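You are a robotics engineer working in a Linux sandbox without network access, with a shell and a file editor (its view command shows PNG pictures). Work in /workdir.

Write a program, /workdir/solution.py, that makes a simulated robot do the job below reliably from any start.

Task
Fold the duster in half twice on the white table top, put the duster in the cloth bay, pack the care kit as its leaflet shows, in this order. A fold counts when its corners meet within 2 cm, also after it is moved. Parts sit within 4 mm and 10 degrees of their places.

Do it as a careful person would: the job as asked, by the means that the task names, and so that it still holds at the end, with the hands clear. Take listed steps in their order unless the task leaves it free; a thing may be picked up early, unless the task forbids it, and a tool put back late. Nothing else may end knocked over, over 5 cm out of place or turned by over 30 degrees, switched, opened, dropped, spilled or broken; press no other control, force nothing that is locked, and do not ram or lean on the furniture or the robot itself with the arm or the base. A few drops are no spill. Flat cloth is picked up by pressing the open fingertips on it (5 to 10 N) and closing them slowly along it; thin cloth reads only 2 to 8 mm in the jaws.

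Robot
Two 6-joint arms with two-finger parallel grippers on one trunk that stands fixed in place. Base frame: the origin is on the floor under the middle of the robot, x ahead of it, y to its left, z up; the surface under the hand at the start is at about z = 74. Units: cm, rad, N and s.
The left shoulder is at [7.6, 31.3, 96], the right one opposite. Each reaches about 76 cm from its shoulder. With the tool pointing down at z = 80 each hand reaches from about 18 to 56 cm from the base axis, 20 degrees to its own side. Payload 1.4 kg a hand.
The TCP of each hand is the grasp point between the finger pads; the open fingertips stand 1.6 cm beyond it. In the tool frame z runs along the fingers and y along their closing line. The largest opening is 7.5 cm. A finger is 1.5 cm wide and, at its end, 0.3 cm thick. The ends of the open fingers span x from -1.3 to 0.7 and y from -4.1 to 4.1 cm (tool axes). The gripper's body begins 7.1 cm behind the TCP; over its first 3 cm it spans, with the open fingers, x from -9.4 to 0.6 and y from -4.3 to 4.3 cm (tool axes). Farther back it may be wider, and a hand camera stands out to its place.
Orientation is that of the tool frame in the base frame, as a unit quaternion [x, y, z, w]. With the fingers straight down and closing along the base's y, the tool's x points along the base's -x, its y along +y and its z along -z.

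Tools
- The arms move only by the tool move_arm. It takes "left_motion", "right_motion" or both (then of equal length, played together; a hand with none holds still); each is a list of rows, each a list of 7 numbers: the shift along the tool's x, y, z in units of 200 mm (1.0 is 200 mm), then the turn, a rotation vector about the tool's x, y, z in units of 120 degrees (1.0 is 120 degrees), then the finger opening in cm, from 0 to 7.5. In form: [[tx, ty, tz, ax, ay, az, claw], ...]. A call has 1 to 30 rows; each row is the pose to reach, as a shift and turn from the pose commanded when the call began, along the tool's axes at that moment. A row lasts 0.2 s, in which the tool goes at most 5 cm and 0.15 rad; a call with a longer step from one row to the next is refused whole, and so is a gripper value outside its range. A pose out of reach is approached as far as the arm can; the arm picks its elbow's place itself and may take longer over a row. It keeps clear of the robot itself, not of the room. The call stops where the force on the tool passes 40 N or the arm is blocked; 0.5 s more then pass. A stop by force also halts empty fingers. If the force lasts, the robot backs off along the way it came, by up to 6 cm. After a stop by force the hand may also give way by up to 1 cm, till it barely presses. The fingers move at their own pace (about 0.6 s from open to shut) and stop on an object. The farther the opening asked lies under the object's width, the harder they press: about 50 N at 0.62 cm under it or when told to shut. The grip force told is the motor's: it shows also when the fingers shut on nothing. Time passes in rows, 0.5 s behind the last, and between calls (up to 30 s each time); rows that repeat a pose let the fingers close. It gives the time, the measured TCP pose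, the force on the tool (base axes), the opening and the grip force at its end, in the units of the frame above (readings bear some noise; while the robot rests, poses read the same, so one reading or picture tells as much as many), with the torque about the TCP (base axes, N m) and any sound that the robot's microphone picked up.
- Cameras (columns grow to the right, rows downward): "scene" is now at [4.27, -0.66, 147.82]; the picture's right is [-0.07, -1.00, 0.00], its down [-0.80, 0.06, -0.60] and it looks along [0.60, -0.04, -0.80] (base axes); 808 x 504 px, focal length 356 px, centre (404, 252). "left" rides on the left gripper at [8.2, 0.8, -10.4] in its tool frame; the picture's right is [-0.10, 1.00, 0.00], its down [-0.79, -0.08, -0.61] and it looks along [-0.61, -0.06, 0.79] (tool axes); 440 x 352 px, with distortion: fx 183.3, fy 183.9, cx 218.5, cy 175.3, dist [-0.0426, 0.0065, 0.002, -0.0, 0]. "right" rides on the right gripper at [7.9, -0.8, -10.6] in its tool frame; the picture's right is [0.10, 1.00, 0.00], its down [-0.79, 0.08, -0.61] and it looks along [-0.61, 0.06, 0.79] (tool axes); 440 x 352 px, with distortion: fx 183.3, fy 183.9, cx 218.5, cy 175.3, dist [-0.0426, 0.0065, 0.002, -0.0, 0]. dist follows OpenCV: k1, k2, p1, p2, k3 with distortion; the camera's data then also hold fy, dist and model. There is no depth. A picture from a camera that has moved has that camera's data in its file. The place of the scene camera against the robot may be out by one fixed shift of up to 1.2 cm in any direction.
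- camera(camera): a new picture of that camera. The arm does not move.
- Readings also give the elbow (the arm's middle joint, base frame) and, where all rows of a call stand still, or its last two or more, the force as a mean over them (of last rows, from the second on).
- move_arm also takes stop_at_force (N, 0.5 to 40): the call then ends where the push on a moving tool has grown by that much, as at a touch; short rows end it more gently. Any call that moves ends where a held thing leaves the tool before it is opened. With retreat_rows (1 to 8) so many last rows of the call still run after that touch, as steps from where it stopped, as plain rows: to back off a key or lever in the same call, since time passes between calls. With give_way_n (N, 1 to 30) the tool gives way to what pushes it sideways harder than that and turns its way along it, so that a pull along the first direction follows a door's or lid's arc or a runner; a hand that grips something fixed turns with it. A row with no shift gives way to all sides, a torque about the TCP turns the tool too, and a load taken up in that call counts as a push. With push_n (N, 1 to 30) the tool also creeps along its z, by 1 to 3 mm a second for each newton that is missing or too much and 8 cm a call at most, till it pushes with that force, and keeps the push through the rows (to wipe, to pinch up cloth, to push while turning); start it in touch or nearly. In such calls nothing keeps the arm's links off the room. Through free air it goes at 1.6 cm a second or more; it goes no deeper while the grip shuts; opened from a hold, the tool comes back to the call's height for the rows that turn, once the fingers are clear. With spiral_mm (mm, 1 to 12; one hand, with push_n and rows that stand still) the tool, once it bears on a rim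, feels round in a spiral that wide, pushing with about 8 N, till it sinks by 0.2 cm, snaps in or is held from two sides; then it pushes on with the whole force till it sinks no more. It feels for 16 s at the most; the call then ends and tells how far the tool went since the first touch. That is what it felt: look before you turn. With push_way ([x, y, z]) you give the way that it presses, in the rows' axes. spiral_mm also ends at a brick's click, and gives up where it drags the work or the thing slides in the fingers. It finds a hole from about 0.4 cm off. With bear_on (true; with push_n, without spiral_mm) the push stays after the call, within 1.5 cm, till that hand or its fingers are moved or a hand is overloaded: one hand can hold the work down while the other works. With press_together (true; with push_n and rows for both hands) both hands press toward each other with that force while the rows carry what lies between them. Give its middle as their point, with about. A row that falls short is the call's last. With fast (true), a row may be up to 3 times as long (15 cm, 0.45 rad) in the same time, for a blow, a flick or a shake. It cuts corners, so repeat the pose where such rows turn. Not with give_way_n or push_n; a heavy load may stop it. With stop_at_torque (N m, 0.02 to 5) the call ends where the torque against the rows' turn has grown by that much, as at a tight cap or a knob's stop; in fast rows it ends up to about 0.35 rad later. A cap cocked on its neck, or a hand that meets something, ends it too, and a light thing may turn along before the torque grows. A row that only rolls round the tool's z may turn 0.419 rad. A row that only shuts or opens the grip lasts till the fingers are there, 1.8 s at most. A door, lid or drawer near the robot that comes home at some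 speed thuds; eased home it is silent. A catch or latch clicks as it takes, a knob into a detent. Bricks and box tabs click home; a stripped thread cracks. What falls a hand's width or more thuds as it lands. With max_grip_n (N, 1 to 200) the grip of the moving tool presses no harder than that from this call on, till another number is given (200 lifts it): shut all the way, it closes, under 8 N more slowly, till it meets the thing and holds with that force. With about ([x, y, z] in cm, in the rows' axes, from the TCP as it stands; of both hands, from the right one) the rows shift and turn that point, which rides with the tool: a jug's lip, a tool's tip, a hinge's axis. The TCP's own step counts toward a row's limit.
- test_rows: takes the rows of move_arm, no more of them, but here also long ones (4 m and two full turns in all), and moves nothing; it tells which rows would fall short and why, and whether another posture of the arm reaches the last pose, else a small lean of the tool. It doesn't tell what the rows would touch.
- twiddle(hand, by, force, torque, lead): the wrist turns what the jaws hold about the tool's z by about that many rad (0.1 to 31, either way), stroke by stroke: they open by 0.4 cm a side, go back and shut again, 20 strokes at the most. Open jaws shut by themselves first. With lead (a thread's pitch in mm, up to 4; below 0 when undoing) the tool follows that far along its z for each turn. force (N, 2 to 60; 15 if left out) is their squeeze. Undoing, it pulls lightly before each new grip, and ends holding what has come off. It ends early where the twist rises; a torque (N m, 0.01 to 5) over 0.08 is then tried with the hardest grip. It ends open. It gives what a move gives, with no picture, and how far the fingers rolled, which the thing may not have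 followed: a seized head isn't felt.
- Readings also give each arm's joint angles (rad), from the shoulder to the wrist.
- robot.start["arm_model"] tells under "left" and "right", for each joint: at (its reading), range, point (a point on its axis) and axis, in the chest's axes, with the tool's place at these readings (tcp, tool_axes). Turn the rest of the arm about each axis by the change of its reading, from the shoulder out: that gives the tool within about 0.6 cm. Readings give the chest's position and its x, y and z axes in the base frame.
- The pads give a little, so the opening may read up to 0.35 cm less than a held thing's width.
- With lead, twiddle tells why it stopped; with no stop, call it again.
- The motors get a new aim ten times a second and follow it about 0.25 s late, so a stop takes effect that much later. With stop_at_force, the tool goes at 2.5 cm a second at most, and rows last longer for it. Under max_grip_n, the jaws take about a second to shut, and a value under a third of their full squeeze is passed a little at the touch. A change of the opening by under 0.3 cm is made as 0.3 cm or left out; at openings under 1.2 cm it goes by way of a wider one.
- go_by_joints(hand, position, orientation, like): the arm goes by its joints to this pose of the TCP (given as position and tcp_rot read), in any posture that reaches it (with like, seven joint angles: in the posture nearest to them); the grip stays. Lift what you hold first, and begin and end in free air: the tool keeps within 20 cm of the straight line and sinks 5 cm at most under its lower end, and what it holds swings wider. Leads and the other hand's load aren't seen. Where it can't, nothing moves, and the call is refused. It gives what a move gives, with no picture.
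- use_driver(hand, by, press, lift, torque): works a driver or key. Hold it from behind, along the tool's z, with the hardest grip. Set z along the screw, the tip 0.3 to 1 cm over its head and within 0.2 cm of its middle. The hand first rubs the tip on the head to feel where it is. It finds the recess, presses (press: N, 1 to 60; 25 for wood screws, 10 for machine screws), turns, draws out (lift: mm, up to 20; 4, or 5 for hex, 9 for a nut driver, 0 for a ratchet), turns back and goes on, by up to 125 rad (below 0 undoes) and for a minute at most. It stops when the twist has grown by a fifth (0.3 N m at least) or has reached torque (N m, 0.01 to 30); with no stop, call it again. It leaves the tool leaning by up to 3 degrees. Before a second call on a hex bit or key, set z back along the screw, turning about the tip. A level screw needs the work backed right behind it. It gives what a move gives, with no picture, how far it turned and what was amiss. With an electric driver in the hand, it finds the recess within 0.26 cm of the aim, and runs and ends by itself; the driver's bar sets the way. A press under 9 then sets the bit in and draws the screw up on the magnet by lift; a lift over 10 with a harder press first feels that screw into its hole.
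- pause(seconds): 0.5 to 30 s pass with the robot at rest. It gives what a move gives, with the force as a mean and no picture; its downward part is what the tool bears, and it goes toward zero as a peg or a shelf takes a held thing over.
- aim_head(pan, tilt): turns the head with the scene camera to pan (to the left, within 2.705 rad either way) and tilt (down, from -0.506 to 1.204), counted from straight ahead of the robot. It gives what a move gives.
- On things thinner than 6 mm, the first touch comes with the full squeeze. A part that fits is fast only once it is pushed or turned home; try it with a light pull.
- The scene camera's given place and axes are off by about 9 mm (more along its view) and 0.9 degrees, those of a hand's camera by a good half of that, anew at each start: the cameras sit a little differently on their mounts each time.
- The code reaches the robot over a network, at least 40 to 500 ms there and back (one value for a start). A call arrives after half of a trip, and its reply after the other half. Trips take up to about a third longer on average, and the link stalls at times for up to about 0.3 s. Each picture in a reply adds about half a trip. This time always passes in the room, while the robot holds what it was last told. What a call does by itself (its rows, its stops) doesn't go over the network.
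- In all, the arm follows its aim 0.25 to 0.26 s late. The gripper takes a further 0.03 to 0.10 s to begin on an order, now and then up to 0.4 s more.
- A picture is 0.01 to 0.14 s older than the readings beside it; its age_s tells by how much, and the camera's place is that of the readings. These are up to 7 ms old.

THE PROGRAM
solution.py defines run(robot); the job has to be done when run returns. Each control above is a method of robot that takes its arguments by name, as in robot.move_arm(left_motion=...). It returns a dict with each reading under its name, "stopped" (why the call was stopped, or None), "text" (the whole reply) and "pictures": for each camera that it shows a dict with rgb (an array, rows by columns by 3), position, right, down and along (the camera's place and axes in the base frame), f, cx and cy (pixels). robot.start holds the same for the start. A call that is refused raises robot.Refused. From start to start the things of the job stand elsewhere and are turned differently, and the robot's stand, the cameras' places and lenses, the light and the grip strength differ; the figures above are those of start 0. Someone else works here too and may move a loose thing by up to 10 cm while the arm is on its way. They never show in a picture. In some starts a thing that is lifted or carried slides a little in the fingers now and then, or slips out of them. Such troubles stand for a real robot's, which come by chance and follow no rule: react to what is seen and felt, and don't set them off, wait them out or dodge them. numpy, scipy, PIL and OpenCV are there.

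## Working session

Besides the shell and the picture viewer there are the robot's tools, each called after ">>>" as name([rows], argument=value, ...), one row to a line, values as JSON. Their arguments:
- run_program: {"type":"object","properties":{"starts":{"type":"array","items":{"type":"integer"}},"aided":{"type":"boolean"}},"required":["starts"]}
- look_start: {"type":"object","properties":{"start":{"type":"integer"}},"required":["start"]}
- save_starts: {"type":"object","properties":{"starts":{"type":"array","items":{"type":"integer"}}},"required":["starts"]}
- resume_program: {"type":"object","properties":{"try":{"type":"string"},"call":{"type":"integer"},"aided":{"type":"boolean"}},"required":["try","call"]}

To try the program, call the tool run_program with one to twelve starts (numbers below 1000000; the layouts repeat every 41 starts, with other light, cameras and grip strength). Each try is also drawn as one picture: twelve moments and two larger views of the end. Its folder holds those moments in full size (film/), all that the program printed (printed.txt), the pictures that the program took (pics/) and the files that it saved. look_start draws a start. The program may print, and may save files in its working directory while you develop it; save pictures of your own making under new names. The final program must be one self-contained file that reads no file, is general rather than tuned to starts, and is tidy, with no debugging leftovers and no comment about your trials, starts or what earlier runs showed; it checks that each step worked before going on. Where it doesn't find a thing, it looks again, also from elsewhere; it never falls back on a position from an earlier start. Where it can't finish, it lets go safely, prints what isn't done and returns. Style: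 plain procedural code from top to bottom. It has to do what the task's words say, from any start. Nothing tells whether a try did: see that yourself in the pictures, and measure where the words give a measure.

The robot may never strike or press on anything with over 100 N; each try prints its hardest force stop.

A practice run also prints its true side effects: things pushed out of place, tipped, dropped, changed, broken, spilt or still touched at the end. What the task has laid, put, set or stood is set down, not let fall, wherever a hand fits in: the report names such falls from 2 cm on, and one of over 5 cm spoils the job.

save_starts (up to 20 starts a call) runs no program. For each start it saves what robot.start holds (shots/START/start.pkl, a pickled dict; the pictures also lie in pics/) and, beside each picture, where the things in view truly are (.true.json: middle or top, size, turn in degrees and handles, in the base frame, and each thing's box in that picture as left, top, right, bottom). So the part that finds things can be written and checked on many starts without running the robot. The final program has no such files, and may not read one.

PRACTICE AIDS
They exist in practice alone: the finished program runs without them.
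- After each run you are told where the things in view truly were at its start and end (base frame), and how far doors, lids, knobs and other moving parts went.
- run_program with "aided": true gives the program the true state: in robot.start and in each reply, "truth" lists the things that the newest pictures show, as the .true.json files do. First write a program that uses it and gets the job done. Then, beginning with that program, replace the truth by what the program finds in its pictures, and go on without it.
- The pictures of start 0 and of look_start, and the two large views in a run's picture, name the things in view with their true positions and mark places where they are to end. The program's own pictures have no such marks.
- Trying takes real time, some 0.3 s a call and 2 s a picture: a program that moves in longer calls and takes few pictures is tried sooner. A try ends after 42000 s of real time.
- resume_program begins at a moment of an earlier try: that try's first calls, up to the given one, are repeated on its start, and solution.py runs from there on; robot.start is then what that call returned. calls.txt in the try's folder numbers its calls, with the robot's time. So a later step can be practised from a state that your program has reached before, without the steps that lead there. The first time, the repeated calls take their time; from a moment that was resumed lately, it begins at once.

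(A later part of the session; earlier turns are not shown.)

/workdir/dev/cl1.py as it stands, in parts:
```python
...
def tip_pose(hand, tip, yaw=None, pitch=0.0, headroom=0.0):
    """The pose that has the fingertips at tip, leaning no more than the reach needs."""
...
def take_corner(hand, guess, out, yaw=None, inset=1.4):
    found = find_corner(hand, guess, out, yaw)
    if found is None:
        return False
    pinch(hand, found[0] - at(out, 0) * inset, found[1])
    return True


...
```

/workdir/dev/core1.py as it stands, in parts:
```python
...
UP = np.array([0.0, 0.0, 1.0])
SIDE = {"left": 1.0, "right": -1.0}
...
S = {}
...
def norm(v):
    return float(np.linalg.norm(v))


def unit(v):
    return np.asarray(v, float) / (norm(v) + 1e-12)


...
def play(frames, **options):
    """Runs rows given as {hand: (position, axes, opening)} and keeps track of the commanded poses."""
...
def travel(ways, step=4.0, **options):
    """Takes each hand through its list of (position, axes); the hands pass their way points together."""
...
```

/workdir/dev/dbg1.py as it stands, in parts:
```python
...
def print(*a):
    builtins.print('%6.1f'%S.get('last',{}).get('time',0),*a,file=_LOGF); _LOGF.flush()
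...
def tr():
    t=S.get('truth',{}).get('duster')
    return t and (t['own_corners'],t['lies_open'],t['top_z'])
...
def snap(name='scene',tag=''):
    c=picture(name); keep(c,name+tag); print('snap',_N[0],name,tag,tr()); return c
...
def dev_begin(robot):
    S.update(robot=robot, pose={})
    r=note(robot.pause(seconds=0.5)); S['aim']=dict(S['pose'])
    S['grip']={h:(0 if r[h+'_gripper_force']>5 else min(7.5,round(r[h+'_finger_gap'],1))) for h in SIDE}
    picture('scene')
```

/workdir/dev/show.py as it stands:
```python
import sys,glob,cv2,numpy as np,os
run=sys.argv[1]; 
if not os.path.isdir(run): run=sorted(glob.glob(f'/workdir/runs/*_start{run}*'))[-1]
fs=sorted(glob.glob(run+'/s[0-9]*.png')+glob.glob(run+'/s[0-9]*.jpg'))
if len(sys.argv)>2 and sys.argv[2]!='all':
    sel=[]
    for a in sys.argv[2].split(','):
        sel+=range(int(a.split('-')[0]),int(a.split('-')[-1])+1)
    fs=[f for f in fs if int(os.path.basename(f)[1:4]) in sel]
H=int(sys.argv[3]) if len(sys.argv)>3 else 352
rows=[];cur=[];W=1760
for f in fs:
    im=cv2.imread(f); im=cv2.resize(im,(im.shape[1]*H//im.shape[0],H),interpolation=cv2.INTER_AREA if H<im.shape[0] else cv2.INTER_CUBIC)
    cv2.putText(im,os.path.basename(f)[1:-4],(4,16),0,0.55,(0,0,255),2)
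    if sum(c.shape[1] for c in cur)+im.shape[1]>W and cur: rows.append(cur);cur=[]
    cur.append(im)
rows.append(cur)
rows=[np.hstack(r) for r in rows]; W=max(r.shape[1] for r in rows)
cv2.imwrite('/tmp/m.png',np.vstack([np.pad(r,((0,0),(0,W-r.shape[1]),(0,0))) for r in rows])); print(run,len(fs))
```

>>> run_program(starts=[5,19,8], aided=true)

```text
start 5: the program ran to its end; ended at 122 s after 72 calls; force stops 0; side effects: none; picture: runs/010_start5/film.png
truly, at the start (base frame, cm): duster middle [45.0, -14.4, 76.0], its own corners [[39.8, -17.1, 74.1], [48.6, -24.8, 74.1], [41.0, -18.5, 78.3], [42.2, -1.1, 74.1]], 21% lying open; white table top top [56.0, -12.0, 74.0], turned -90.0 degrees; cloth bay top [49.5, -44.5, 74.4], turned -90.0 degrees; worktop oil bottle middle [34.1, 28.6, 79.6], turned 174.0 degrees; green beeswax tin middle [67.2, 16.9, 76.3], turned 47.0 degrees; touch up pot middle [44.4, 13.7, 76.9], turned -108.0 degrees; cork block middle [65.6, 33.7, 77.7], turned 153.0 degrees; brown filler stick middle [40.1, 34.7, 77.0], turned 42.0 degrees; white filler stick middle [31.9, 22.8, 77.0], turned -10.0 degrees; black filler stick middle [41.8, 21.8, 77.0], turned 137.0 degrees; yellow filler stick middle [38.3, 16.8, 77.0], turned 135.0 degrees; folded shorts middle [41.0, 68.8, 76.4], turned -89.0 degrees; folded shorts middle [40.4, 67.9, 74.8], turned -91.0 degrees; care kit caddy middle [43.1, -44.5, 75.7], turned -90.0 degrees
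truly, at the end (base frame, cm): duster middle [33.8, -12.4, 74.5], its own corners [[27.5, -26.4, 75.9], [47.6, -22.3, 76.6], [36.4, -3.9, 74.1], [27.9, 0.5, 74.3]], 66% lying open; white table top top [56.0, -12.0, 74.0], turned -90.0 degrees; cloth bay top [49.5, -44.5, 74.4], turned -90.0 degrees; worktop oil bottle middle [34.1, 28.6, 79.6], turned 174.0 degrees; green beeswax tin middle [67.2, 16.9, 76.3], turned 47.0 degrees; touch up pot middle [44.4, 13.7, 76.9], turned -108.0 degrees; cork block middle [65.6, 33.7, 77.7], turned 153.0 degrees; brown filler stick middle [40.1, 34.7, 77.0], turned 42.0 degrees; white filler stick middle [31.9, 22.8, 77.0], turned -10.0 degrees; black filler stick middle [41.8, 21.8, 77.0], turned 137.0 degrees; yellow filler stick middle [38.3, 16.8, 77.0], turned 135.0 degrees; care kit caddy middle [43.1, -44.5, 75.7], turned -90.0 degrees; folded shorts middle [41.0, 68.8, 76.4], turned -89.0 degrees; folded shorts middle [40.4, 67.9, 74.8], turned -91.0 degrees

start 19: the program crashed; ended at 80 s after 50 calls; force stops 0; side effects: ck oil is still touched; ck cloth is still touched; picture: runs/010_start19/film.png
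truly, at the start (base frame, cm): duster middle [38.8, -13.2, 76.4], its own corners [[33.3, -15.1, 74.1], [42.2, -20.6, 74.1], [32.4, -17.3, 76.2], [33.2, -2.7, 74.1]], 21% lying open; white table top top [51.0, -12.0, 74.0], turned -90.0 degrees; cloth bay top [44.5, -44.5, 74.4], turned -90.0 degrees; worktop oil bottle middle [29.2, 7.9, 79.6], turned 62.0 degrees; green beeswax tin middle [35.1, 36.2, 76.3], turned -107.0 degrees; touch up pot middle [64.1, 17.1, 76.9], turned 35.0 degrees; cork block middle [43.6, 33.5, 77.7], turned 102.0 degrees; brown filler stick middle [60.0, 7.6, 77.0], turned -118.0 degrees; white filler stick middle [46.5, 17.9, 77.0], turned 102.0 degrees; black filler stick middle [39.0, 10.3, 77.0], turned -2.0 degrees; yellow filler stick middle [20.8, 27.5, 77.0], turned -172.0 degrees; care kit caddy middle [38.1, -44.5, 75.7], turned -90.0 degrees; folded shorts middle [36.0, 68.8, 76.4], turned -89.0 degrees; folded shorts middle [35.4, 67.9, 74.8], turned -91.0 degrees
truly, at the end (base frame, cm): duster middle [40.0, 7.4, 75.9], its own corners [[44.6, 2.4, 74.1], [48.1, 4.1, 74.1], [40.1, 8.1, 74.1], [34.6, 10.2, 74.0]], 27% lying open; white table top top [51.0, -12.0, 74.0], turned -90.0 degrees; cloth bay top [44.5, -44.5, 74.4], turned -90.0 degrees; worktop oil bottle middle [27.0, 6.7, 79.9], turned 63.0 degrees; green beeswax tin middle [35.1, 36.2, 76.3], turned -107.0 degrees; touch up pot middle [64.1, 17.1, 76.9], turned 35.0 degrees; cork block middle [43.6, 33.5, 77.7], turned 102.0 degrees; brown filler stick middle [60.0, 7.6, 77.0], turned -118.0 degrees; black filler stick middle [34.1, 10.9, 75.0], turned -40.0 degrees; yellow filler stick middle [20.8, 27.5, 77.0], turned -172.0 degrees; care kit caddy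 middle [38.1, -44.5, 75.7], turned -90.0 degrees
Traceback (most recent call last):
  File "solution.py", line 508, in run
    corner_cycle(see_cloth('start'))
    ~~~~~~~~~~~~^^^^^^^^^^^^^^^^^^^^
  File "solution.py", line 488, in corner_cycle
    outline = see_cloth("triangle")
  File "solution.py", line 343, in see_cloth
    raise Failed("the duster is not to be seen")
<run_path>.Failed: the duster is not to be seen

start 8: the program ran to its end; ended at 121 s after 82 calls; force stops 0; side effects: none; picture: runs/010_start8/film.png
truly, at the start (base frame, cm): duster middle [49.2, -6.9, 76.0], its own corners [[43.6, -7.7, 74.1], [49.0, -16.7, 74.1], [43.5, -7.3, 77.0], [49.8, 6.1, 76.7]], 24% lying open; white table top top [61.0, -12.0, 74.0], turned -90.0 degrees; cloth bay top [54.5, -44.5, 74.4], turned -90.0 degrees; worktop oil bottle middle [38.6, 16.2, 79.6], turned -123.0 degrees; green beeswax tin middle [58.3, 25.1, 76.3], turned 49.0 degrees; touch up pot middle [33.4, 23.2, 76.9], turned -145.0 degrees; cork block middle [40.4, 6.5, 77.7], turned -30.0 degrees; brown filler stick middle [63.8, 35.4, 77.0], turned 155.0 degrees; white filler stick middle [55.9, 15.3, 77.0], turned -65.0 degrees; black filler stick middle [48.6, 5.5, 77.0], turned 94.0 degrees; yellow filler stick middle [29.7, 16.7, 77.0], turned -40.0 degrees; care kit caddy middle [48.1, -44.5, 75.7], turned -90.0 degrees; folded shorts middle [46.0, 68.8, 76.4], turned -89.0 degrees; folded shorts middle [45.4, 67.9, 74.8], turned -91.0 degrees
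truly, at the end (base frame, cm): duster middle [34.6, -11.8, 74.5], its own corners [[45.2, -16.1, 74.1], [31.0, -30.2, 74.1], [48.7, -9.2, 74.3], [26.9, 2.8, 74.5]], 50% lying open; white table top top [61.0, -12.0, 74.0], turned -90.0 degrees; cloth bay top [54.5, -44.5, 74.4], turned -90.0 degrees; worktop oil bottle middle [38.6, 16.2, 79.6], turned -123.0 degrees; green beeswax tin middle [58.3, 25.1, 76.3], turned 49.0 degrees; touch up pot middle [33.4, 23.2, 76.9], turned -145.0 degrees; cork block middle [42.7, 11.0, 75.3], turned -32.0 degrees; brown filler stick middle [63.8, 35.4, 77.0], turned 155.0 degrees; white filler stick middle [55.9, 15.3, 77.0], turned -65.0 degrees; black filler stick middle [44.7, 5.0, 74.9], turned 95.0 degrees; yellow filler stick middle [29.7, 16.7, 77.0], turned -40.0 degrees; care kit caddy middle [48.1, -44.5, 75.7], turned -90.0 degrees; folded shorts middle [46.0, 68.8, 76.4], turned -89.0 degrees; folded shorts middle [45.4, 67.9, 74.8], turned -91.0 degrees
```

```bash
cd /workdir; cut -c1-220 runs/010_start5/log.txt; python3 dev/show.py runs/010_start5 all 280; cp /tmp/m.png /tmp/m1.png; python3 dev/show.py runs/010_start8 all 280
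```

```text
   4.2 top 1 start ([[39.8, -17.1, 74.1], [48.6, -24.8, 74.1], [41.0, -18.5, 78.3], [42.2, -1.1, 74.1]], 0.21, 80.3)
  10.0 corner left 0 [42.23 -0.21] z 74.2 guess [44.89 -2.01]
  14.2 felt left p [43.08, -1.29, 75.76] F [1.2, -0.3, 2.8] gap 3.01 0.0 None
  16.3 corner left 1 [42.21 -0.07] z 73.97909653059429 guess [44.89 -2.01]
  22.9 pinch left p [42.89, -1.83, 75.69] F [-0.2, 0.7, 6.8] gap 0.18 54.3 None
  22.9    asked [42.95 -1.26 73.98] got [43.08 -2.02 74.11]
  24.1 up left p [42.49, -1.35, 76.52] F [-2.4, 1.5, 1.2] gap 0.18 53.8 None
  27.1 snap 4 scene  ([[40.4, -14.1, 86.7], [37.0, -28.8, 79.0], [38.1, -14.2, 93.0], [35.7, -17.5, 111.3]], 0.15, 114.9)
  31.8 top 5 kite ([[38.3, -8.5, 74.1], [41.7, -27.1, 74.1], [37.6, -6.7, 74.1], [36.3, 7.2, 77.7]], 0.32, 79.8)
  35.3 corner right 0 [ 41.72 -26.8 ] z 74.2 guess [ 43.59 -27.45]
  39.5 felt right p [41.63, -25.36, 75.68] F [0.1, -0.1, 4.2] gap 3.04 0.1 None
  41.6 corner right 1 [ 40.87 -27.68] z 73.88005445559916 guess [ 43.59 -27.45]
  53.0 pinch right p [41.03, -25.34, 75.64] F [0.7, 0.0, 7.3] gap 0.22 16.8 None
  53.0    asked [ 40.58 -25.7   73.88] got [ 41.05 -25.32  74.04]
  54.1 up right p [40.46, -25.64, 77.48] F [-0.7, 0.3, -0.7] gap 0.18 14.7 None
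  57.7 stretch 27.5 26.83 0.18 0.18
  58.6 stretch 29.0 28.55 0.18 0.18
  59.8 stretch 30.5 30.04 0.18 0.18
  60.8 stretch 32.0 31.44 0.18 0.18
  61.8 stretch 33.5 33.01 0.18 0.18
  62.7 stretch 35.0 34.24 0.18 0.18
  63.6 stretch 36.5 35.38 0.18 0.2
  64.6 stretch 38.0 36.47 0.18 0.2
  65.5 stretch 39.5 37.82 0.18 0.17
  65.5 snap 8 scene  ([[50.6, -14.0, 80.6], [49.2, -30.2, 96.6], [42.2, -8.2, 84.3], [46.5, 6.9, 98.6]], 0.3, 100.7)
  75.4 top 9 triangle ([[46.1, -10.5, 74.1], [28.1, -24.3, 75.5], [39.9, -6.2, 74.1], [25.6, 6.6, 75.6]], 0.49, 77.2)
  79.7 corner right 0 [ 45.85 -10.3 ] z 73.88005445559916 guess [ 46.73 -11.35]
  83.9 felt right p [44.91, -9.92, 75.78] F [-1.9, -0.8, 3.5] gap 3.02 0.1 None
  86.0 corner right 1 [ 45.87 -10.4 ] z 73.9801151340282 guess [ 46.73 -11.35]
  97.8 pinch right p [44.88, -9.71, 75.74] F [-1.8, -0.4, 6.7] gap 0.15 53.6 None
  97.8    asked [ 44.5  -10.12  73.98] got [44.91 -9.69 74.14]
  98.9 up right p [44.26, -10.03, 76.48] F [-0.3, -0.6, -1.2] gap 0.15 54.4 None
 104.7 stretch 21.5 21.11 0.18 0.15
 105.8 stretch 23.0 22.66 0.18 0.15
 106.7 stretch 24.5 24.09 0.18 0.15
 107.7 stretch 26.0 24.97 0.18 0.15
 108.9 stretch 27.5 25.22 0.18 0.15
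 108.9 snap 12 scene  ([[58.4, -24.1, 106.4], [59.7, -20.6, 81.0], [50.6, -5.0, 87.6], [55.9, 0.4, 105.8]], 0.14, 109.3)
 114.0 top 13 laid ([[27.9, -24.0, 75.2], [47.5, -22.3, 76.6], [36.6, -3.9, 74.1], [25.7, 0.2, 75.8]], 0.61, 77.7)
 121.5 top 14 free ([[27.5, -26.4, 75.9], [47.6, -22.3, 76.6], [36.4, -3.9, 74.1], [27.9, 0.5, 74.3]], 0.66, 77.7)
runs/010_start5 14
runs/010_start8 14
```

View /tmp/m1.png

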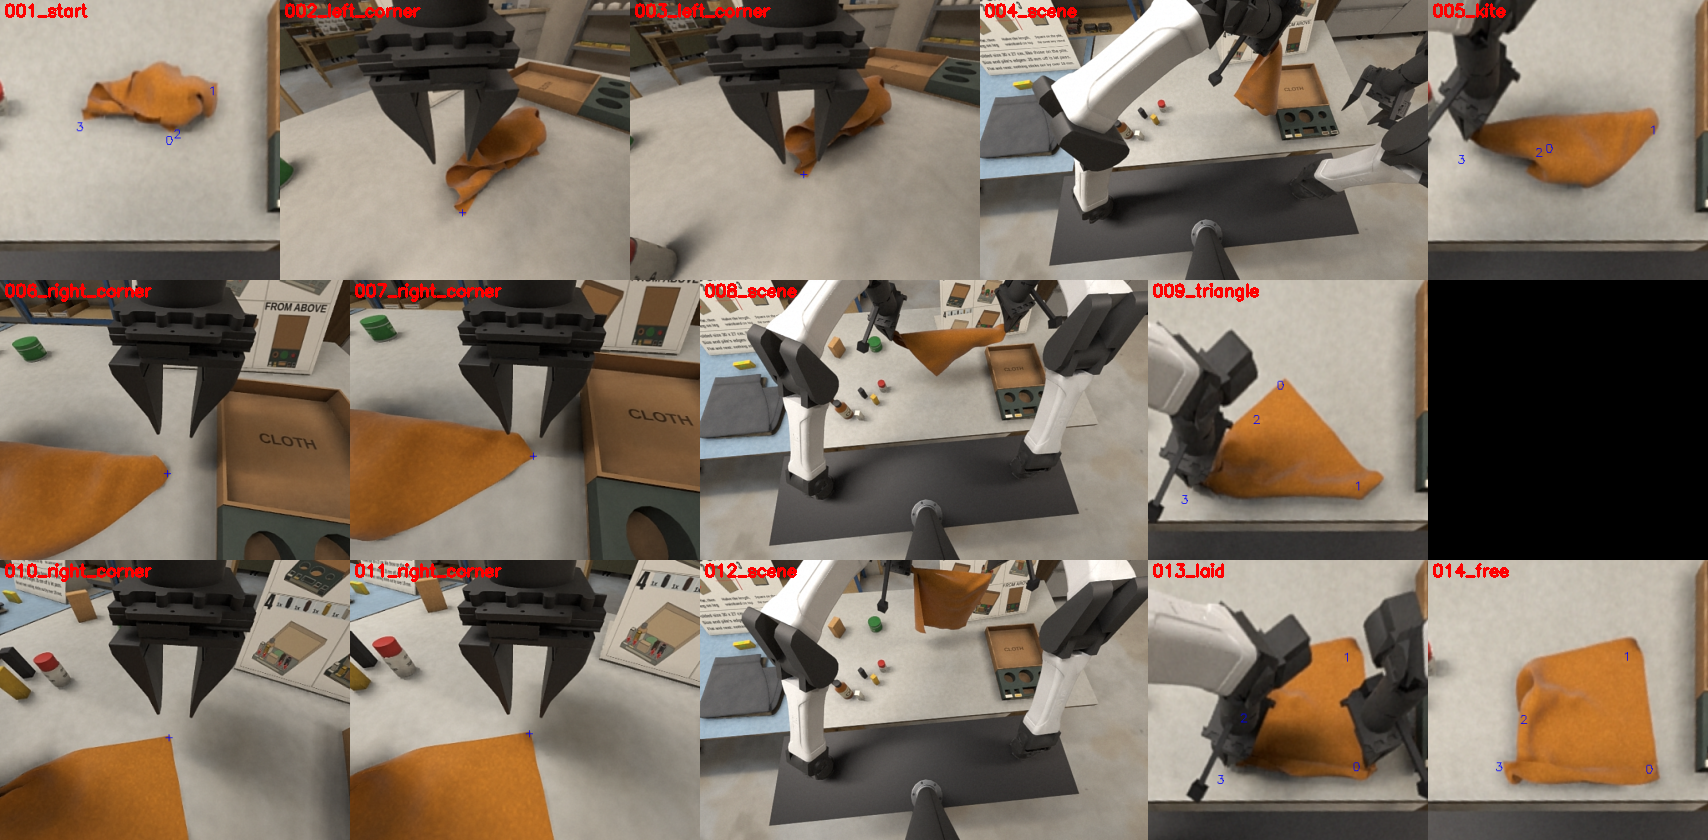

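View /tmp/m.png

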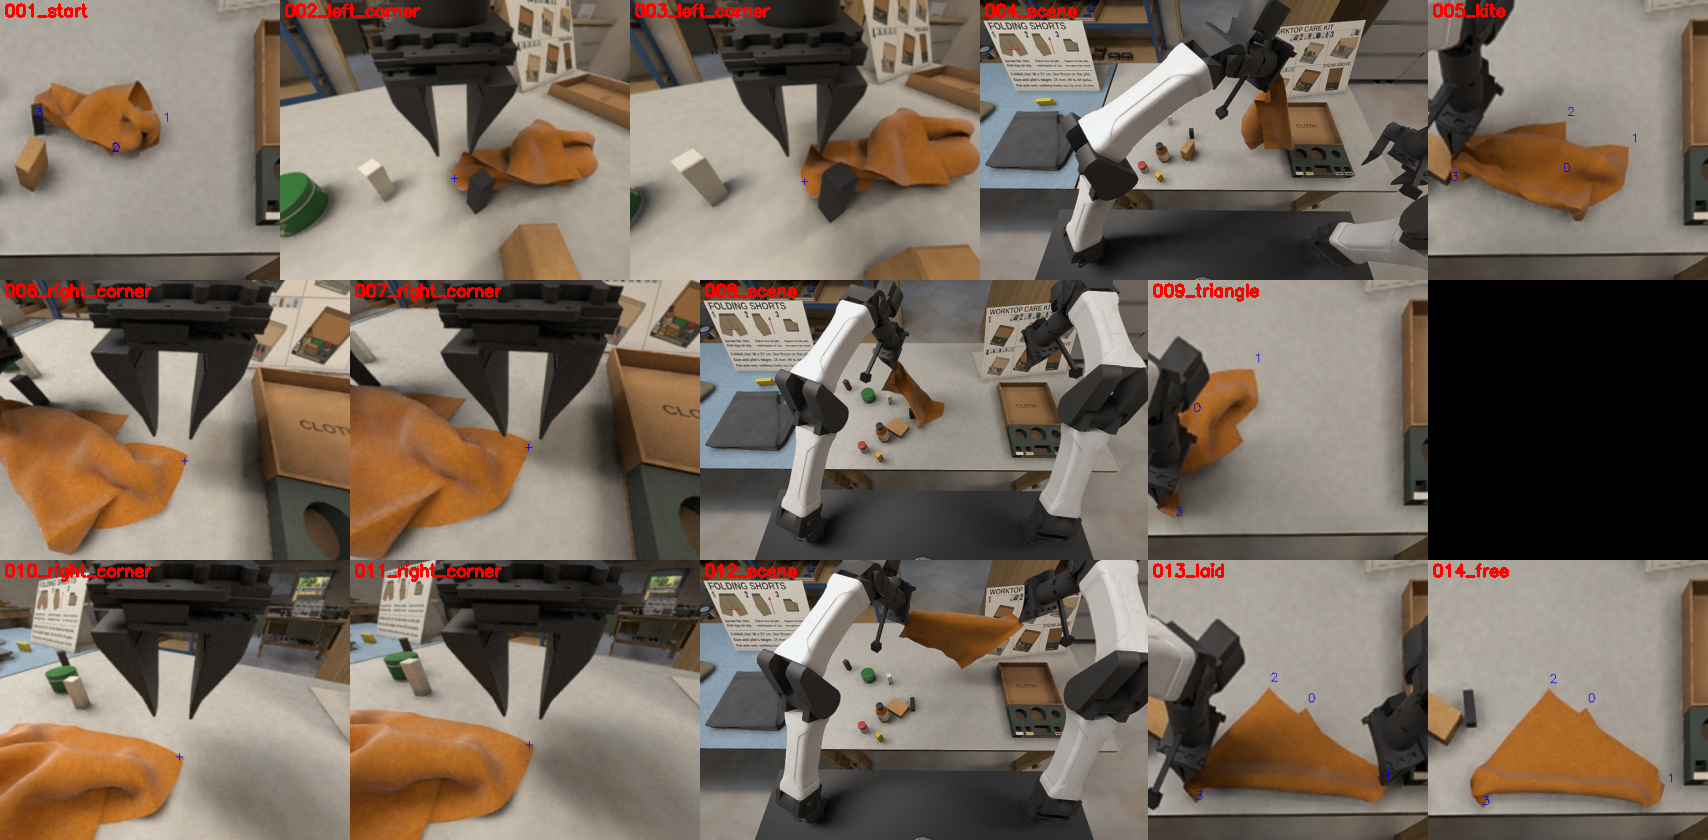

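```bash
cd /workdir; python3 - <<'E'
import cv2,numpy as np,glob
r='runs/010_start5/'
def crop(f,x0,y0,x1,y1,k=3):
    im=cv2.imread(f)[y0:y1,x0:x1]; return cv2.resize(im,None,fx=k,fy=k,interpolation=cv2.INTER_CUBIC)
a=crop(r+'s004_scene.png',380,60,540,220); b=crop(r+'s008_scene.png',340,60,560,220); c=crop(r+'s012_scene.png',370,0,550,160)
cv2.imwrite('/tmp/m.png',np.hstack([a,b,c]))
E
ls runs/010_start5/film; grep -v corner runs/010_start8/log.txt | cut -c1-200 | grep -v stretch; cat runs/010_start5/calls.txt | sed -n 20,32p | cut -c1-200
```

```text
00_0s.png
01_4s.png
02_10s.png
03_27s.png
04_40s.png
05_59s.png
06_66s.png
07_76s.png
08_87s.png
09_109s.png
10_122s.png
11_122s.png
   3.5 top 1 start ([[43.6, -7.7, 74.1], [49.0, -16.7, 74.1], [43.5, -7.3, 77.0], [49.8, 6.1, 76.7]], 0.24, 79.9)
  11.5 felt left p [53.31, 4.32, 76.03] F [0.0, 0.3, 3.0] gap 3.04 0.1 None
  12.6    PLAY None ["left hand out of reach, approached as far as the arm can: row 2 (row 2: the arm can't take that pose from this posture; short by 1.0 cm and 0.0 rad)"]
  26.2 pinch left p [53.77, 4.04, 76.02] F [0.6, 1.1, 7.4] gap 0.18 58.7 None
  26.2    asked [53.49  4.48 74.26] got [54.11  3.84 74.47]
  27.3 up left p [53.05, 4.26, 76.94] F [3.1, -1.9, -0.6] gap 0.18 59.2 None
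  30.3 snap 4 scene  ([[37.4, -21.2, 84.6], [39.8, -17.6, 79.6], [48.7, -24.7, 97.2], [39.2, -15.9, 107.4]], 0.13, 114.2)
  34.7 top 5 kite ([[40.0, -11.6, 74.1], [45.2, -23.8, 74.1], [50.0, -12.4, 74.1], [38.4, 8.3, 76.0]], 0.43, 78.9)
  41.6 felt right p [43.76, -22.38, 75.65] F [-0.8, -0.2, 4.2] gap 2.97 0.7 None
  55.5 pinch right p [44.43, -21.55, 75.63] F [0.0, 0.0, 7.0] gap 0.0 32.6 None
  55.5    asked [ 43.97 -21.76  73.85] got [ 44.46 -21.55  74.03]
  56.5 up right p [43.86, -21.67, 77.01] F [0.4, 0.1, -1.5] gap 0.0 32.3 None
  68.8 snap 8 scene  ([[51.5, 5.2, 74.1], [55.9, -8.7, 74.1], [56.9, 18.5, 82.0], [48.5, 11.6, 96.2]], 0.26, 99.9)
  77.6 top 9 triangle ([[47.1, 4.3, 74.1], [55.9, -6.5, 74.1], [46.9, 20.7, 74.1], [28.5, 7.6, 75.6]], 0.47, 79.5)
  85.5 felt right p [53.9, -5.97, 75.73] F [-1.0, -0.4, 1.5] gap 2.97 0.0 None
  94.6 pinch right p [54.78, -5.46, 75.72] F [-2.5, -2.3, 5.9] gap 0.18 58.9 None
  94.6    asked [53.9  -6.22 74.  ] got [55.23 -5.23 74.2 ]
  95.6 up right p [53.96, -5.87, 76.49] F [2.3, 1.2, -0.9] gap 0.18 58.7 None
 109.6 snap 12 scene  ([[54.0, -14.3, 86.4], [58.6, -29.8, 104.6], [64.7, -7.4, 94.0], [55.4, 8.7, 101.5]], 0.34, 107.3)
 113.9 top 13 laid ([[45.2, -16.1, 74.1], [31.5, -29.7, 74.1], [48.9, -9.3, 74.3], [27.8, 4.1, 74.5]], 0.49, 76.8)
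 120.5 top 14 free ([[45.2, -16.1, 74.1], [31.0, -30.2, 74.1], [48.7, -9.2, 74.3], [26.9, 2.8, 74.5]], 0.5, 76.6)
20 32.0 s camera
21 35.3 s move_arm
22 35.5 s camera
23 36.8 s move_arm
24 39.5 s move_arm
25 40.7 s move_arm
26 41.6 s move_arm
27 41.8 s camera
28 42.8 s move_arm
29 44.0 s move_arm
30 53.0 s move_arm
31 54.1 s move_arm
32 56.8 s move_arm
```

View /tmp/m.png

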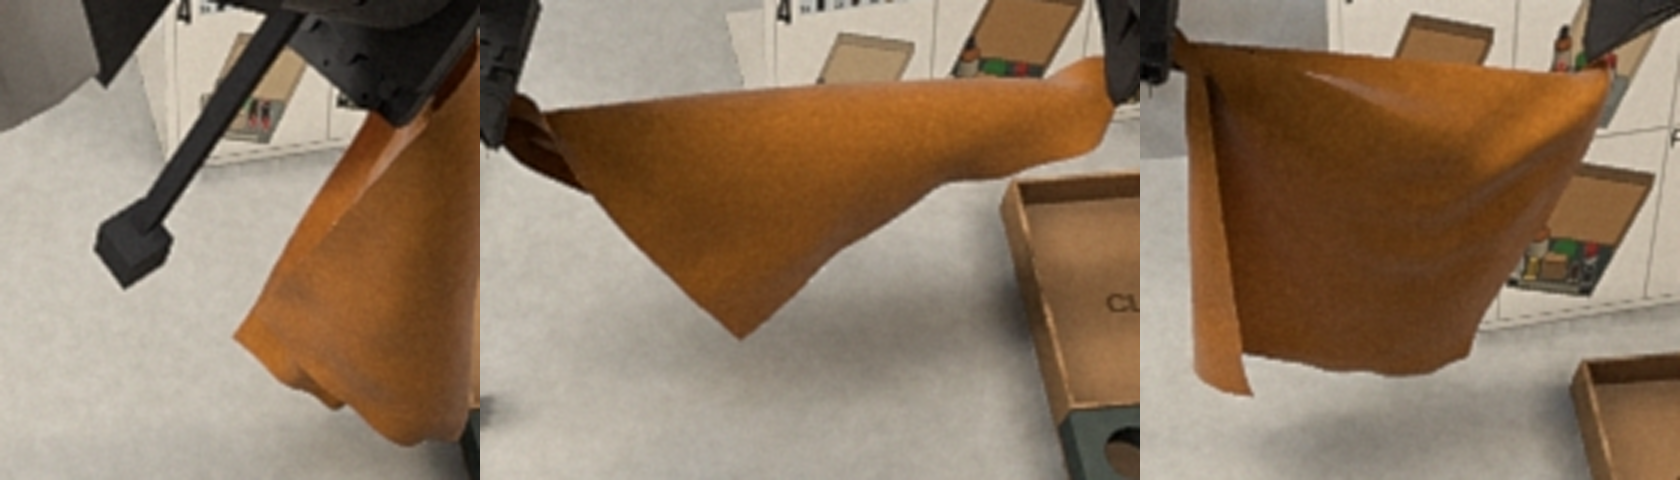

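View /workdir/runs/010_start5/film.png

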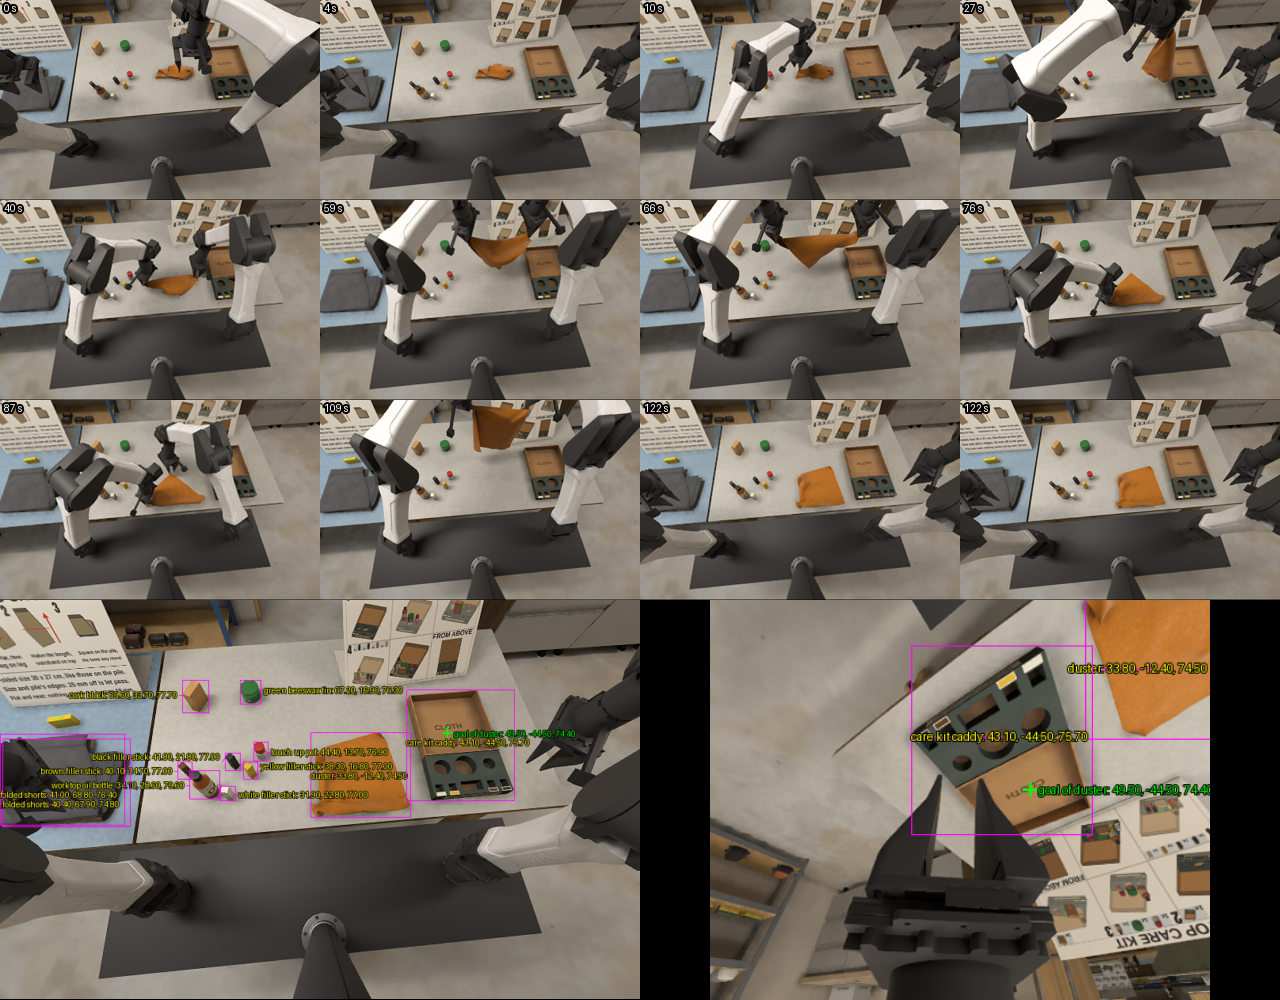

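```bash
cd /workdir/dev; cat > e4.py <<'E'
def dev_zone():
    tb=np.array(S['truth']['white table top']['top'][:2])
    near=max(26,tb[0]-30); far=min(tb[0]+6,62)
    S['zone']={'near':near,'far':far,'middle':np.array([near+14,tb[1]])}
    S['shift']={h:np.zeros(2) for h in SIDE}; S['floor']={h:74.0 for h in SIDE}
def dist():
    C=np.array(tr()[0]); print('   dist',[round(norm(C[i]-C[j]),1) for i,j in((0,1),(1,2),(2,3),(3,0),(0,2),(1,3))])
def run(robot):
    dev_begin(robot); dev_zone()
    C=np.array(tr()[0])
    for off,yaw,pitch in(((4,-2,5),0.2,0.1),((2,2,4),1.4,0.3),((3,-4,4),-1.0,0.1)):
        p,R=tip_pose('right',C[1]+off,yaw,pitch)
        travel({'right':[(p+UP*8,R),(p,R)]}); snap('right')
    out=unit([-1,-1])
    take_corner('right',C[0][:2],out)
    travel({'right':[tip_pose('right',[36,-18,92]),tip_pose('right',[42,-12,117])]})
    snap(); dist()
    p,R=tip_pose('left',[30,16,92],-0.9,0.9); travel({'left':[(p,R)]}); snap('left')
    p,R=S['aim']['right']
    for amp,dr in((6,np.array([0,0,1.0])),(6,np.array([0,1.0,0]))):
        rows=[]
        for k in range(3): rows+=[{'right':(p-dr*amp*(2 if dr[2] else 1),R,0)}]*1+[{'right':(p+dr*amp*(0 if dr[2] else 1),R,0)}]*1
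        play(rows+[{'right':(p,R,0)}]*4,fast=True); snap(); dist(); snap('left')
E
cat core1.py dbg1.py cl1.py e4.py > ../solution.py
```

```text
(no output)
```

>>> resume_program(try="010_start5", call=72, aided=true)

```text
start 5: the program ran to its end; ended at 168 s after 29 calls; force stops 0; side effects: none; picture: runs/011_start5/film.png
truly, at the start (base frame, cm): duster middle [45.0, -14.4, 76.0], its own corners [[39.8, -17.1, 74.1], [48.6, -24.8, 74.1], [41.0, -18.5, 78.3], [42.2, -1.1, 74.1]], 21% lying open; white table top top [56.0, -12.0, 74.0], turned -90.0 degrees; cloth bay top [49.5, -44.5, 74.4], turned -90.0 degrees; worktop oil bottle middle [34.1, 28.6, 79.6], turned 174.0 degrees; green beeswax tin middle [67.2, 16.9, 76.3], turned 47.0 degrees; touch up pot middle [44.4, 13.7, 76.9], turned -108.0 degrees; cork block middle [65.6, 33.7, 77.7], turned 153.0 degrees; brown filler stick middle [40.1, 34.7, 77.0], turned 42.0 degrees; white filler stick middle [31.9, 22.8, 77.0], turned -10.0 degrees; black filler stick middle [41.8, 21.8, 77.0], turned 137.0 degrees; yellow filler stick middle [38.3, 16.8, 77.0], turned 135.0 degrees; folded shorts middle [41.0, 68.8, 76.4], turned -89.0 degrees; folded shorts middle [40.4, 67.9, 74.8], turned -91.0 degrees; care kit caddy middle [43.1, -44.5, 75.7], turned -90.0 degrees
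truly, at the end (base frame, cm): duster middle [33.8, -12.4, 74.5], its own corners [[27.7, -27.1, 74.8], [47.6, -22.3, 76.6], [36.4, -3.9, 74.1], [27.8, 0.5, 74.3]], 66% lying open; white table top top [56.0, -12.0, 74.0], turned -90.0 degrees; cloth bay top [49.5, -44.5, 74.4], turned -90.0 degrees; worktop oil bottle middle [34.1, 28.6, 79.6], turned 174.0 degrees; green beeswax tin middle [67.2, 16.9, 76.3], turned 47.0 degrees; touch up pot middle [44.4, 13.7, 76.9], turned -108.0 degrees; cork block middle [65.6, 33.7, 77.7], turned 153.0 degrees; brown filler stick middle [40.1, 34.7, 77.0], turned 42.0 degrees; white filler stick middle [31.9, 22.8, 77.0], turned -10.0 degrees; black filler stick middle [41.8, 21.8, 77.0], turned 137.0 degrees; yellow filler stick middle [38.3, 16.8, 77.0], turned 135.0 degrees
```

```bash
cd /workdir; cut -c1-220 runs/011_start5/log.txt; python3 dev/show.py runs/011_start5 all 352
```

```text
 126.6 snap 1 right  ([[27.5, -26.4, 75.9], [47.6, -22.3, 76.6], [36.4, -3.9, 74.1], [27.9, 0.5, 74.3]], 0.66, 77.7)
 130.1 snap 2 right  ([[27.5, -26.4, 75.9], [47.6, -22.3, 76.6], [36.4, -3.9, 74.1], [27.9, 0.5, 74.3]], 0.66, 77.7)
 135.3 snap 3 right  ([[27.5, -26.4, 75.9], [47.6, -22.3, 76.6], [36.4, -3.9, 74.1], [27.9, 0.5, 74.3]], 0.66, 77.7)
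 138.8 corner right 0 [ 24.86 -26.73] z 74.0 guess [ 27.5 -26.4]
 143.0 felt right p [26.08, -25.77, 76.51] F [-0.4, -0.7, 1.5] gap 3.01 0.0 None
 145.1 corner right 1 [ 24.45 -26.83] z 74.71002878796664 guess [ 27.5 -26.4]
 151.4 pinch right p [25.6, -25.73, 75.72] F [0.3, -1.0, 8.6] gap 0.0 41.8 None
 151.4    asked [ 25.44 -25.84  74.71] got [ 25.61 -25.72  74.12]
 152.5 up right p [25.34, -25.79, 78.45] F [-0.8, -0.7, -0.3] gap 0.0 41.5 None
 155.8 snap 6 scene  ([[27.7, -27.1, 74.8], [47.6, -22.3, 76.6], [36.4, -3.9, 74.1], [27.8, 0.5, 74.3]], 0.66, 77.7)
 155.8    dist [20.5, 21.7, 9.7, 27.6, 24.8, 30.3]
 160.1 snap 7 left  ([[27.7, -27.1, 74.8], [47.6, -22.3, 76.6], [36.4, -3.9, 74.1], [27.8, 0.5, 74.3]], 0.66, 77.7)
 163.8 snap 8 scene  ([[27.7, -27.1, 74.8], [47.6, -22.3, 76.6], [36.4, -3.9, 74.1], [27.8, 0.5, 74.3]], 0.66, 77.7)
 163.8    dist [20.5, 21.7, 9.7, 27.6, 24.8, 30.3]
 163.8 snap 9 left  ([[27.7, -27.1, 74.8], [47.6, -22.3, 76.6], [36.4, -3.9, 74.1], [27.8, 0.5, 74.3]], 0.66, 77.7)
 167.4 snap 10 scene  ([[27.7, -27.1, 74.8], [47.6, -22.3, 76.6], [36.4, -3.9, 74.1], [27.8, 0.5, 74.3]], 0.66, 77.7)
 167.4    dist [20.5, 21.7, 9.7, 27.6, 24.8, 30.3]
 167.4 snap 11 left  ([[27.7, -27.1, 74.8], [47.6, -22.3, 76.6], [36.4, -3.9, 74.1], [27.8, 0.5, 74.3]], 0.66, 77.7)
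runs/011_start5 11
```

View /tmp/m.png

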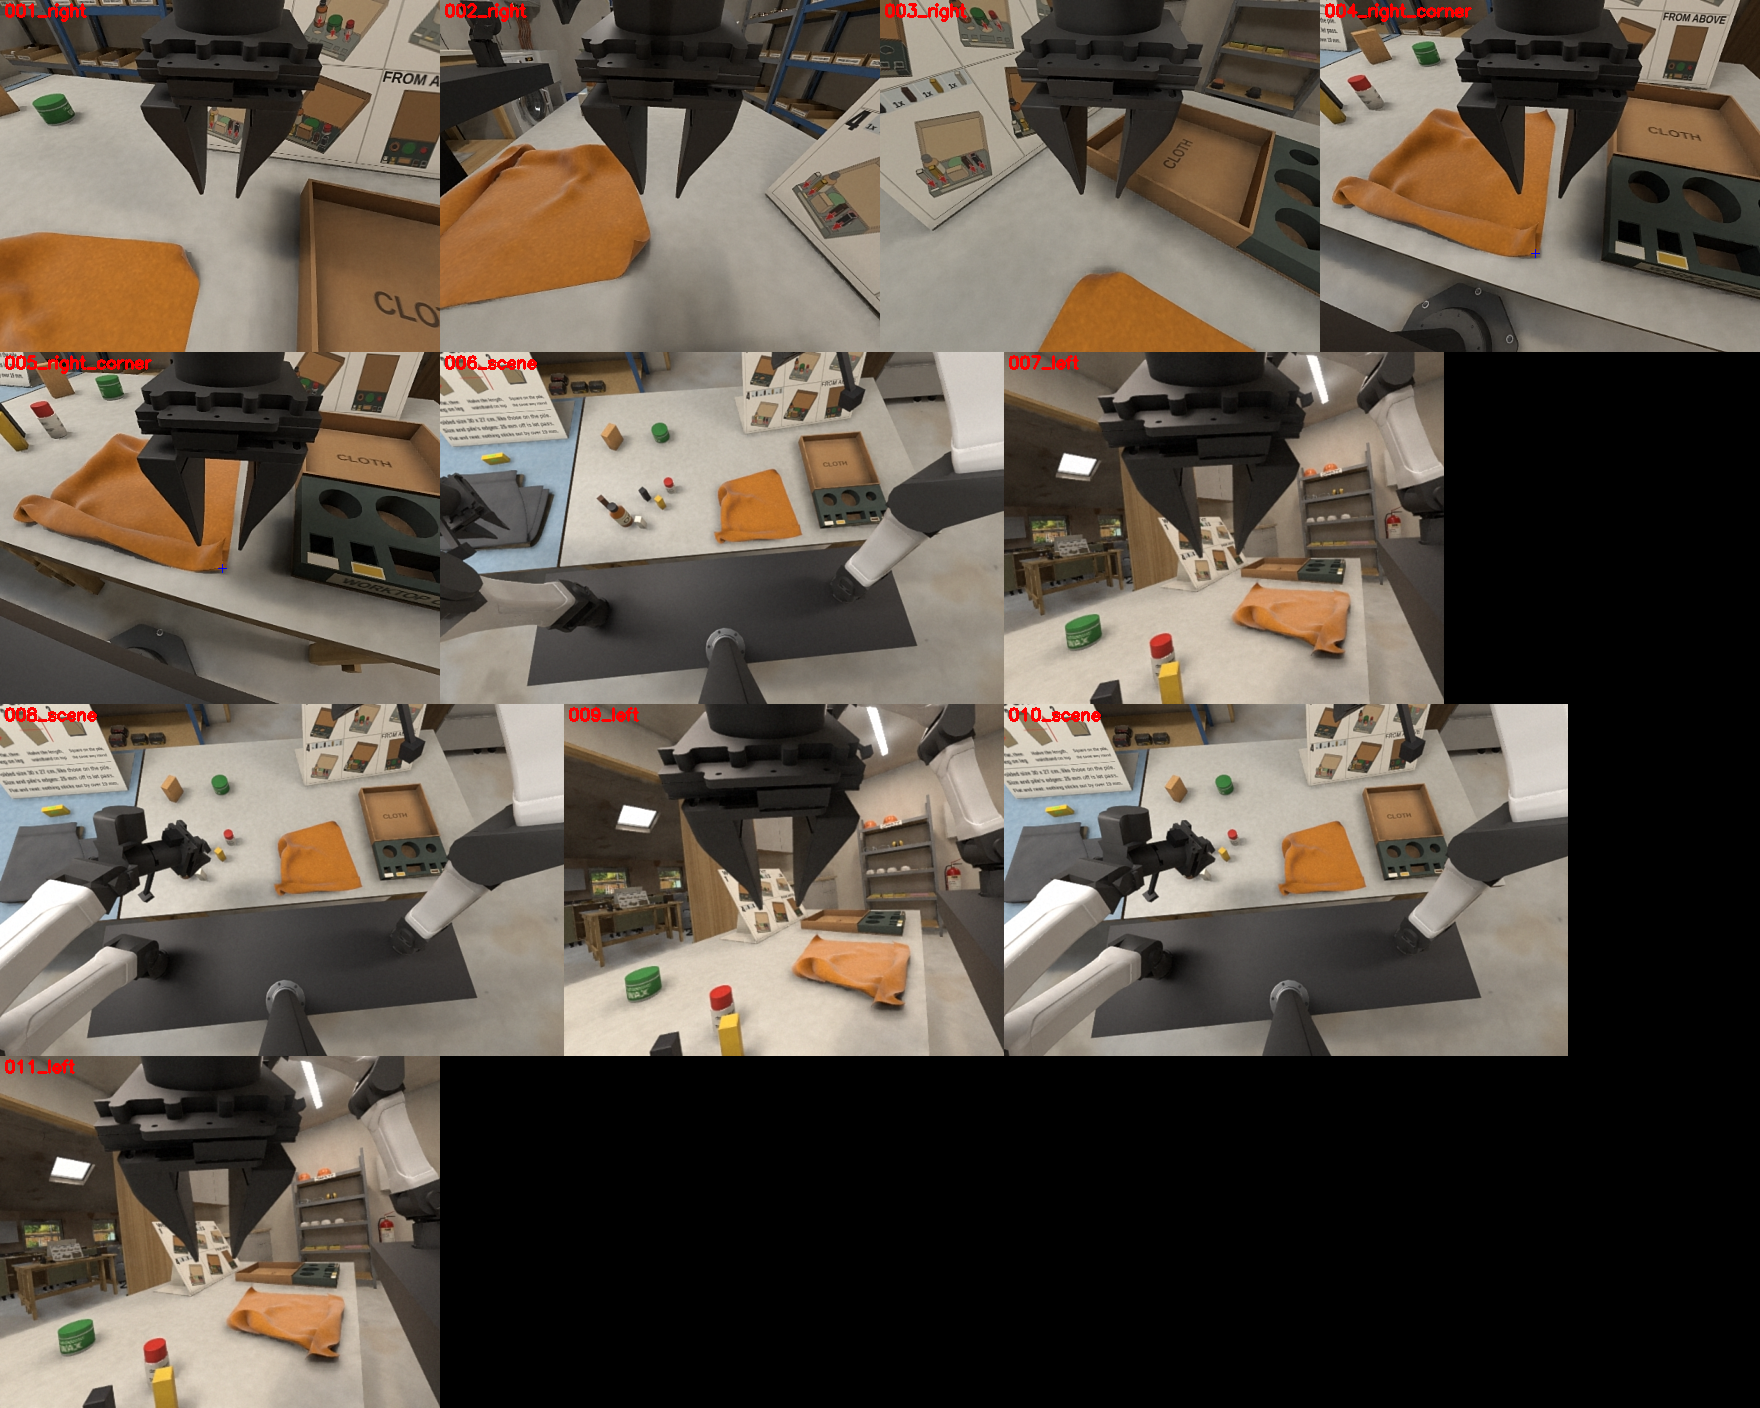

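```bash
cd /workdir; python3 - <<'E'
import cv2,numpy as np,glob
r='runs/011_start5/'
def crop(f,x0,y0,x1,y1,k=4):
    im=cv2.imread(f)[y0:y1,x0:x1]; return cv2.resize(im,None,fx=k,fy=k,interpolation=cv2.INTER_CUBIC)
a=crop(r+'s002_right.png',140,200,240,300); b=crop(r+'s001_right.png',130,215,230,315); c=crop(r+'s009_left.png',215,220,365,320)
d=crop(r+'s005_right_corner.png',0,70,350,230,4)
cv2.imwrite('/tmp/m.png',np.vstack([np.hstack([a,b,c]),d]))
E
ls -l --time-style=full-iso runs/010_start5/*.png runs/010_start8/*.png runs/010_start19/s001* runs/011_start5/s0*.png| awk '{print substr($7,1,8),$9}' | awk 'NR%3==1'
```

```text
10:07:43 runs/010_start19/s001_start.png
10:07:47 runs/010_start5/s002_left_corner.png
10:08:41 runs/010_start5/s005_kite.png
10:10:38 runs/010_start5/s008_scene.png
10:11:46 runs/010_start5/s011_right_corner.png
10:13:50 runs/010_start5/s014_free.png
10:07:46 runs/010_start8/s002_left_corner.png
10:09:05 runs/010_start8/s005_kite.png
10:10:52 runs/010_start8/s008_scene.png
10:12:05 runs/010_start8/s011_right_corner.png
10:13:58 runs/010_start8/s014_free.png
10:21:45 runs/011_start5/s003_right.png
10:22:13 runs/011_start5/s006_scene.png
10:22:21 runs/011_start5/s009_left.png
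```

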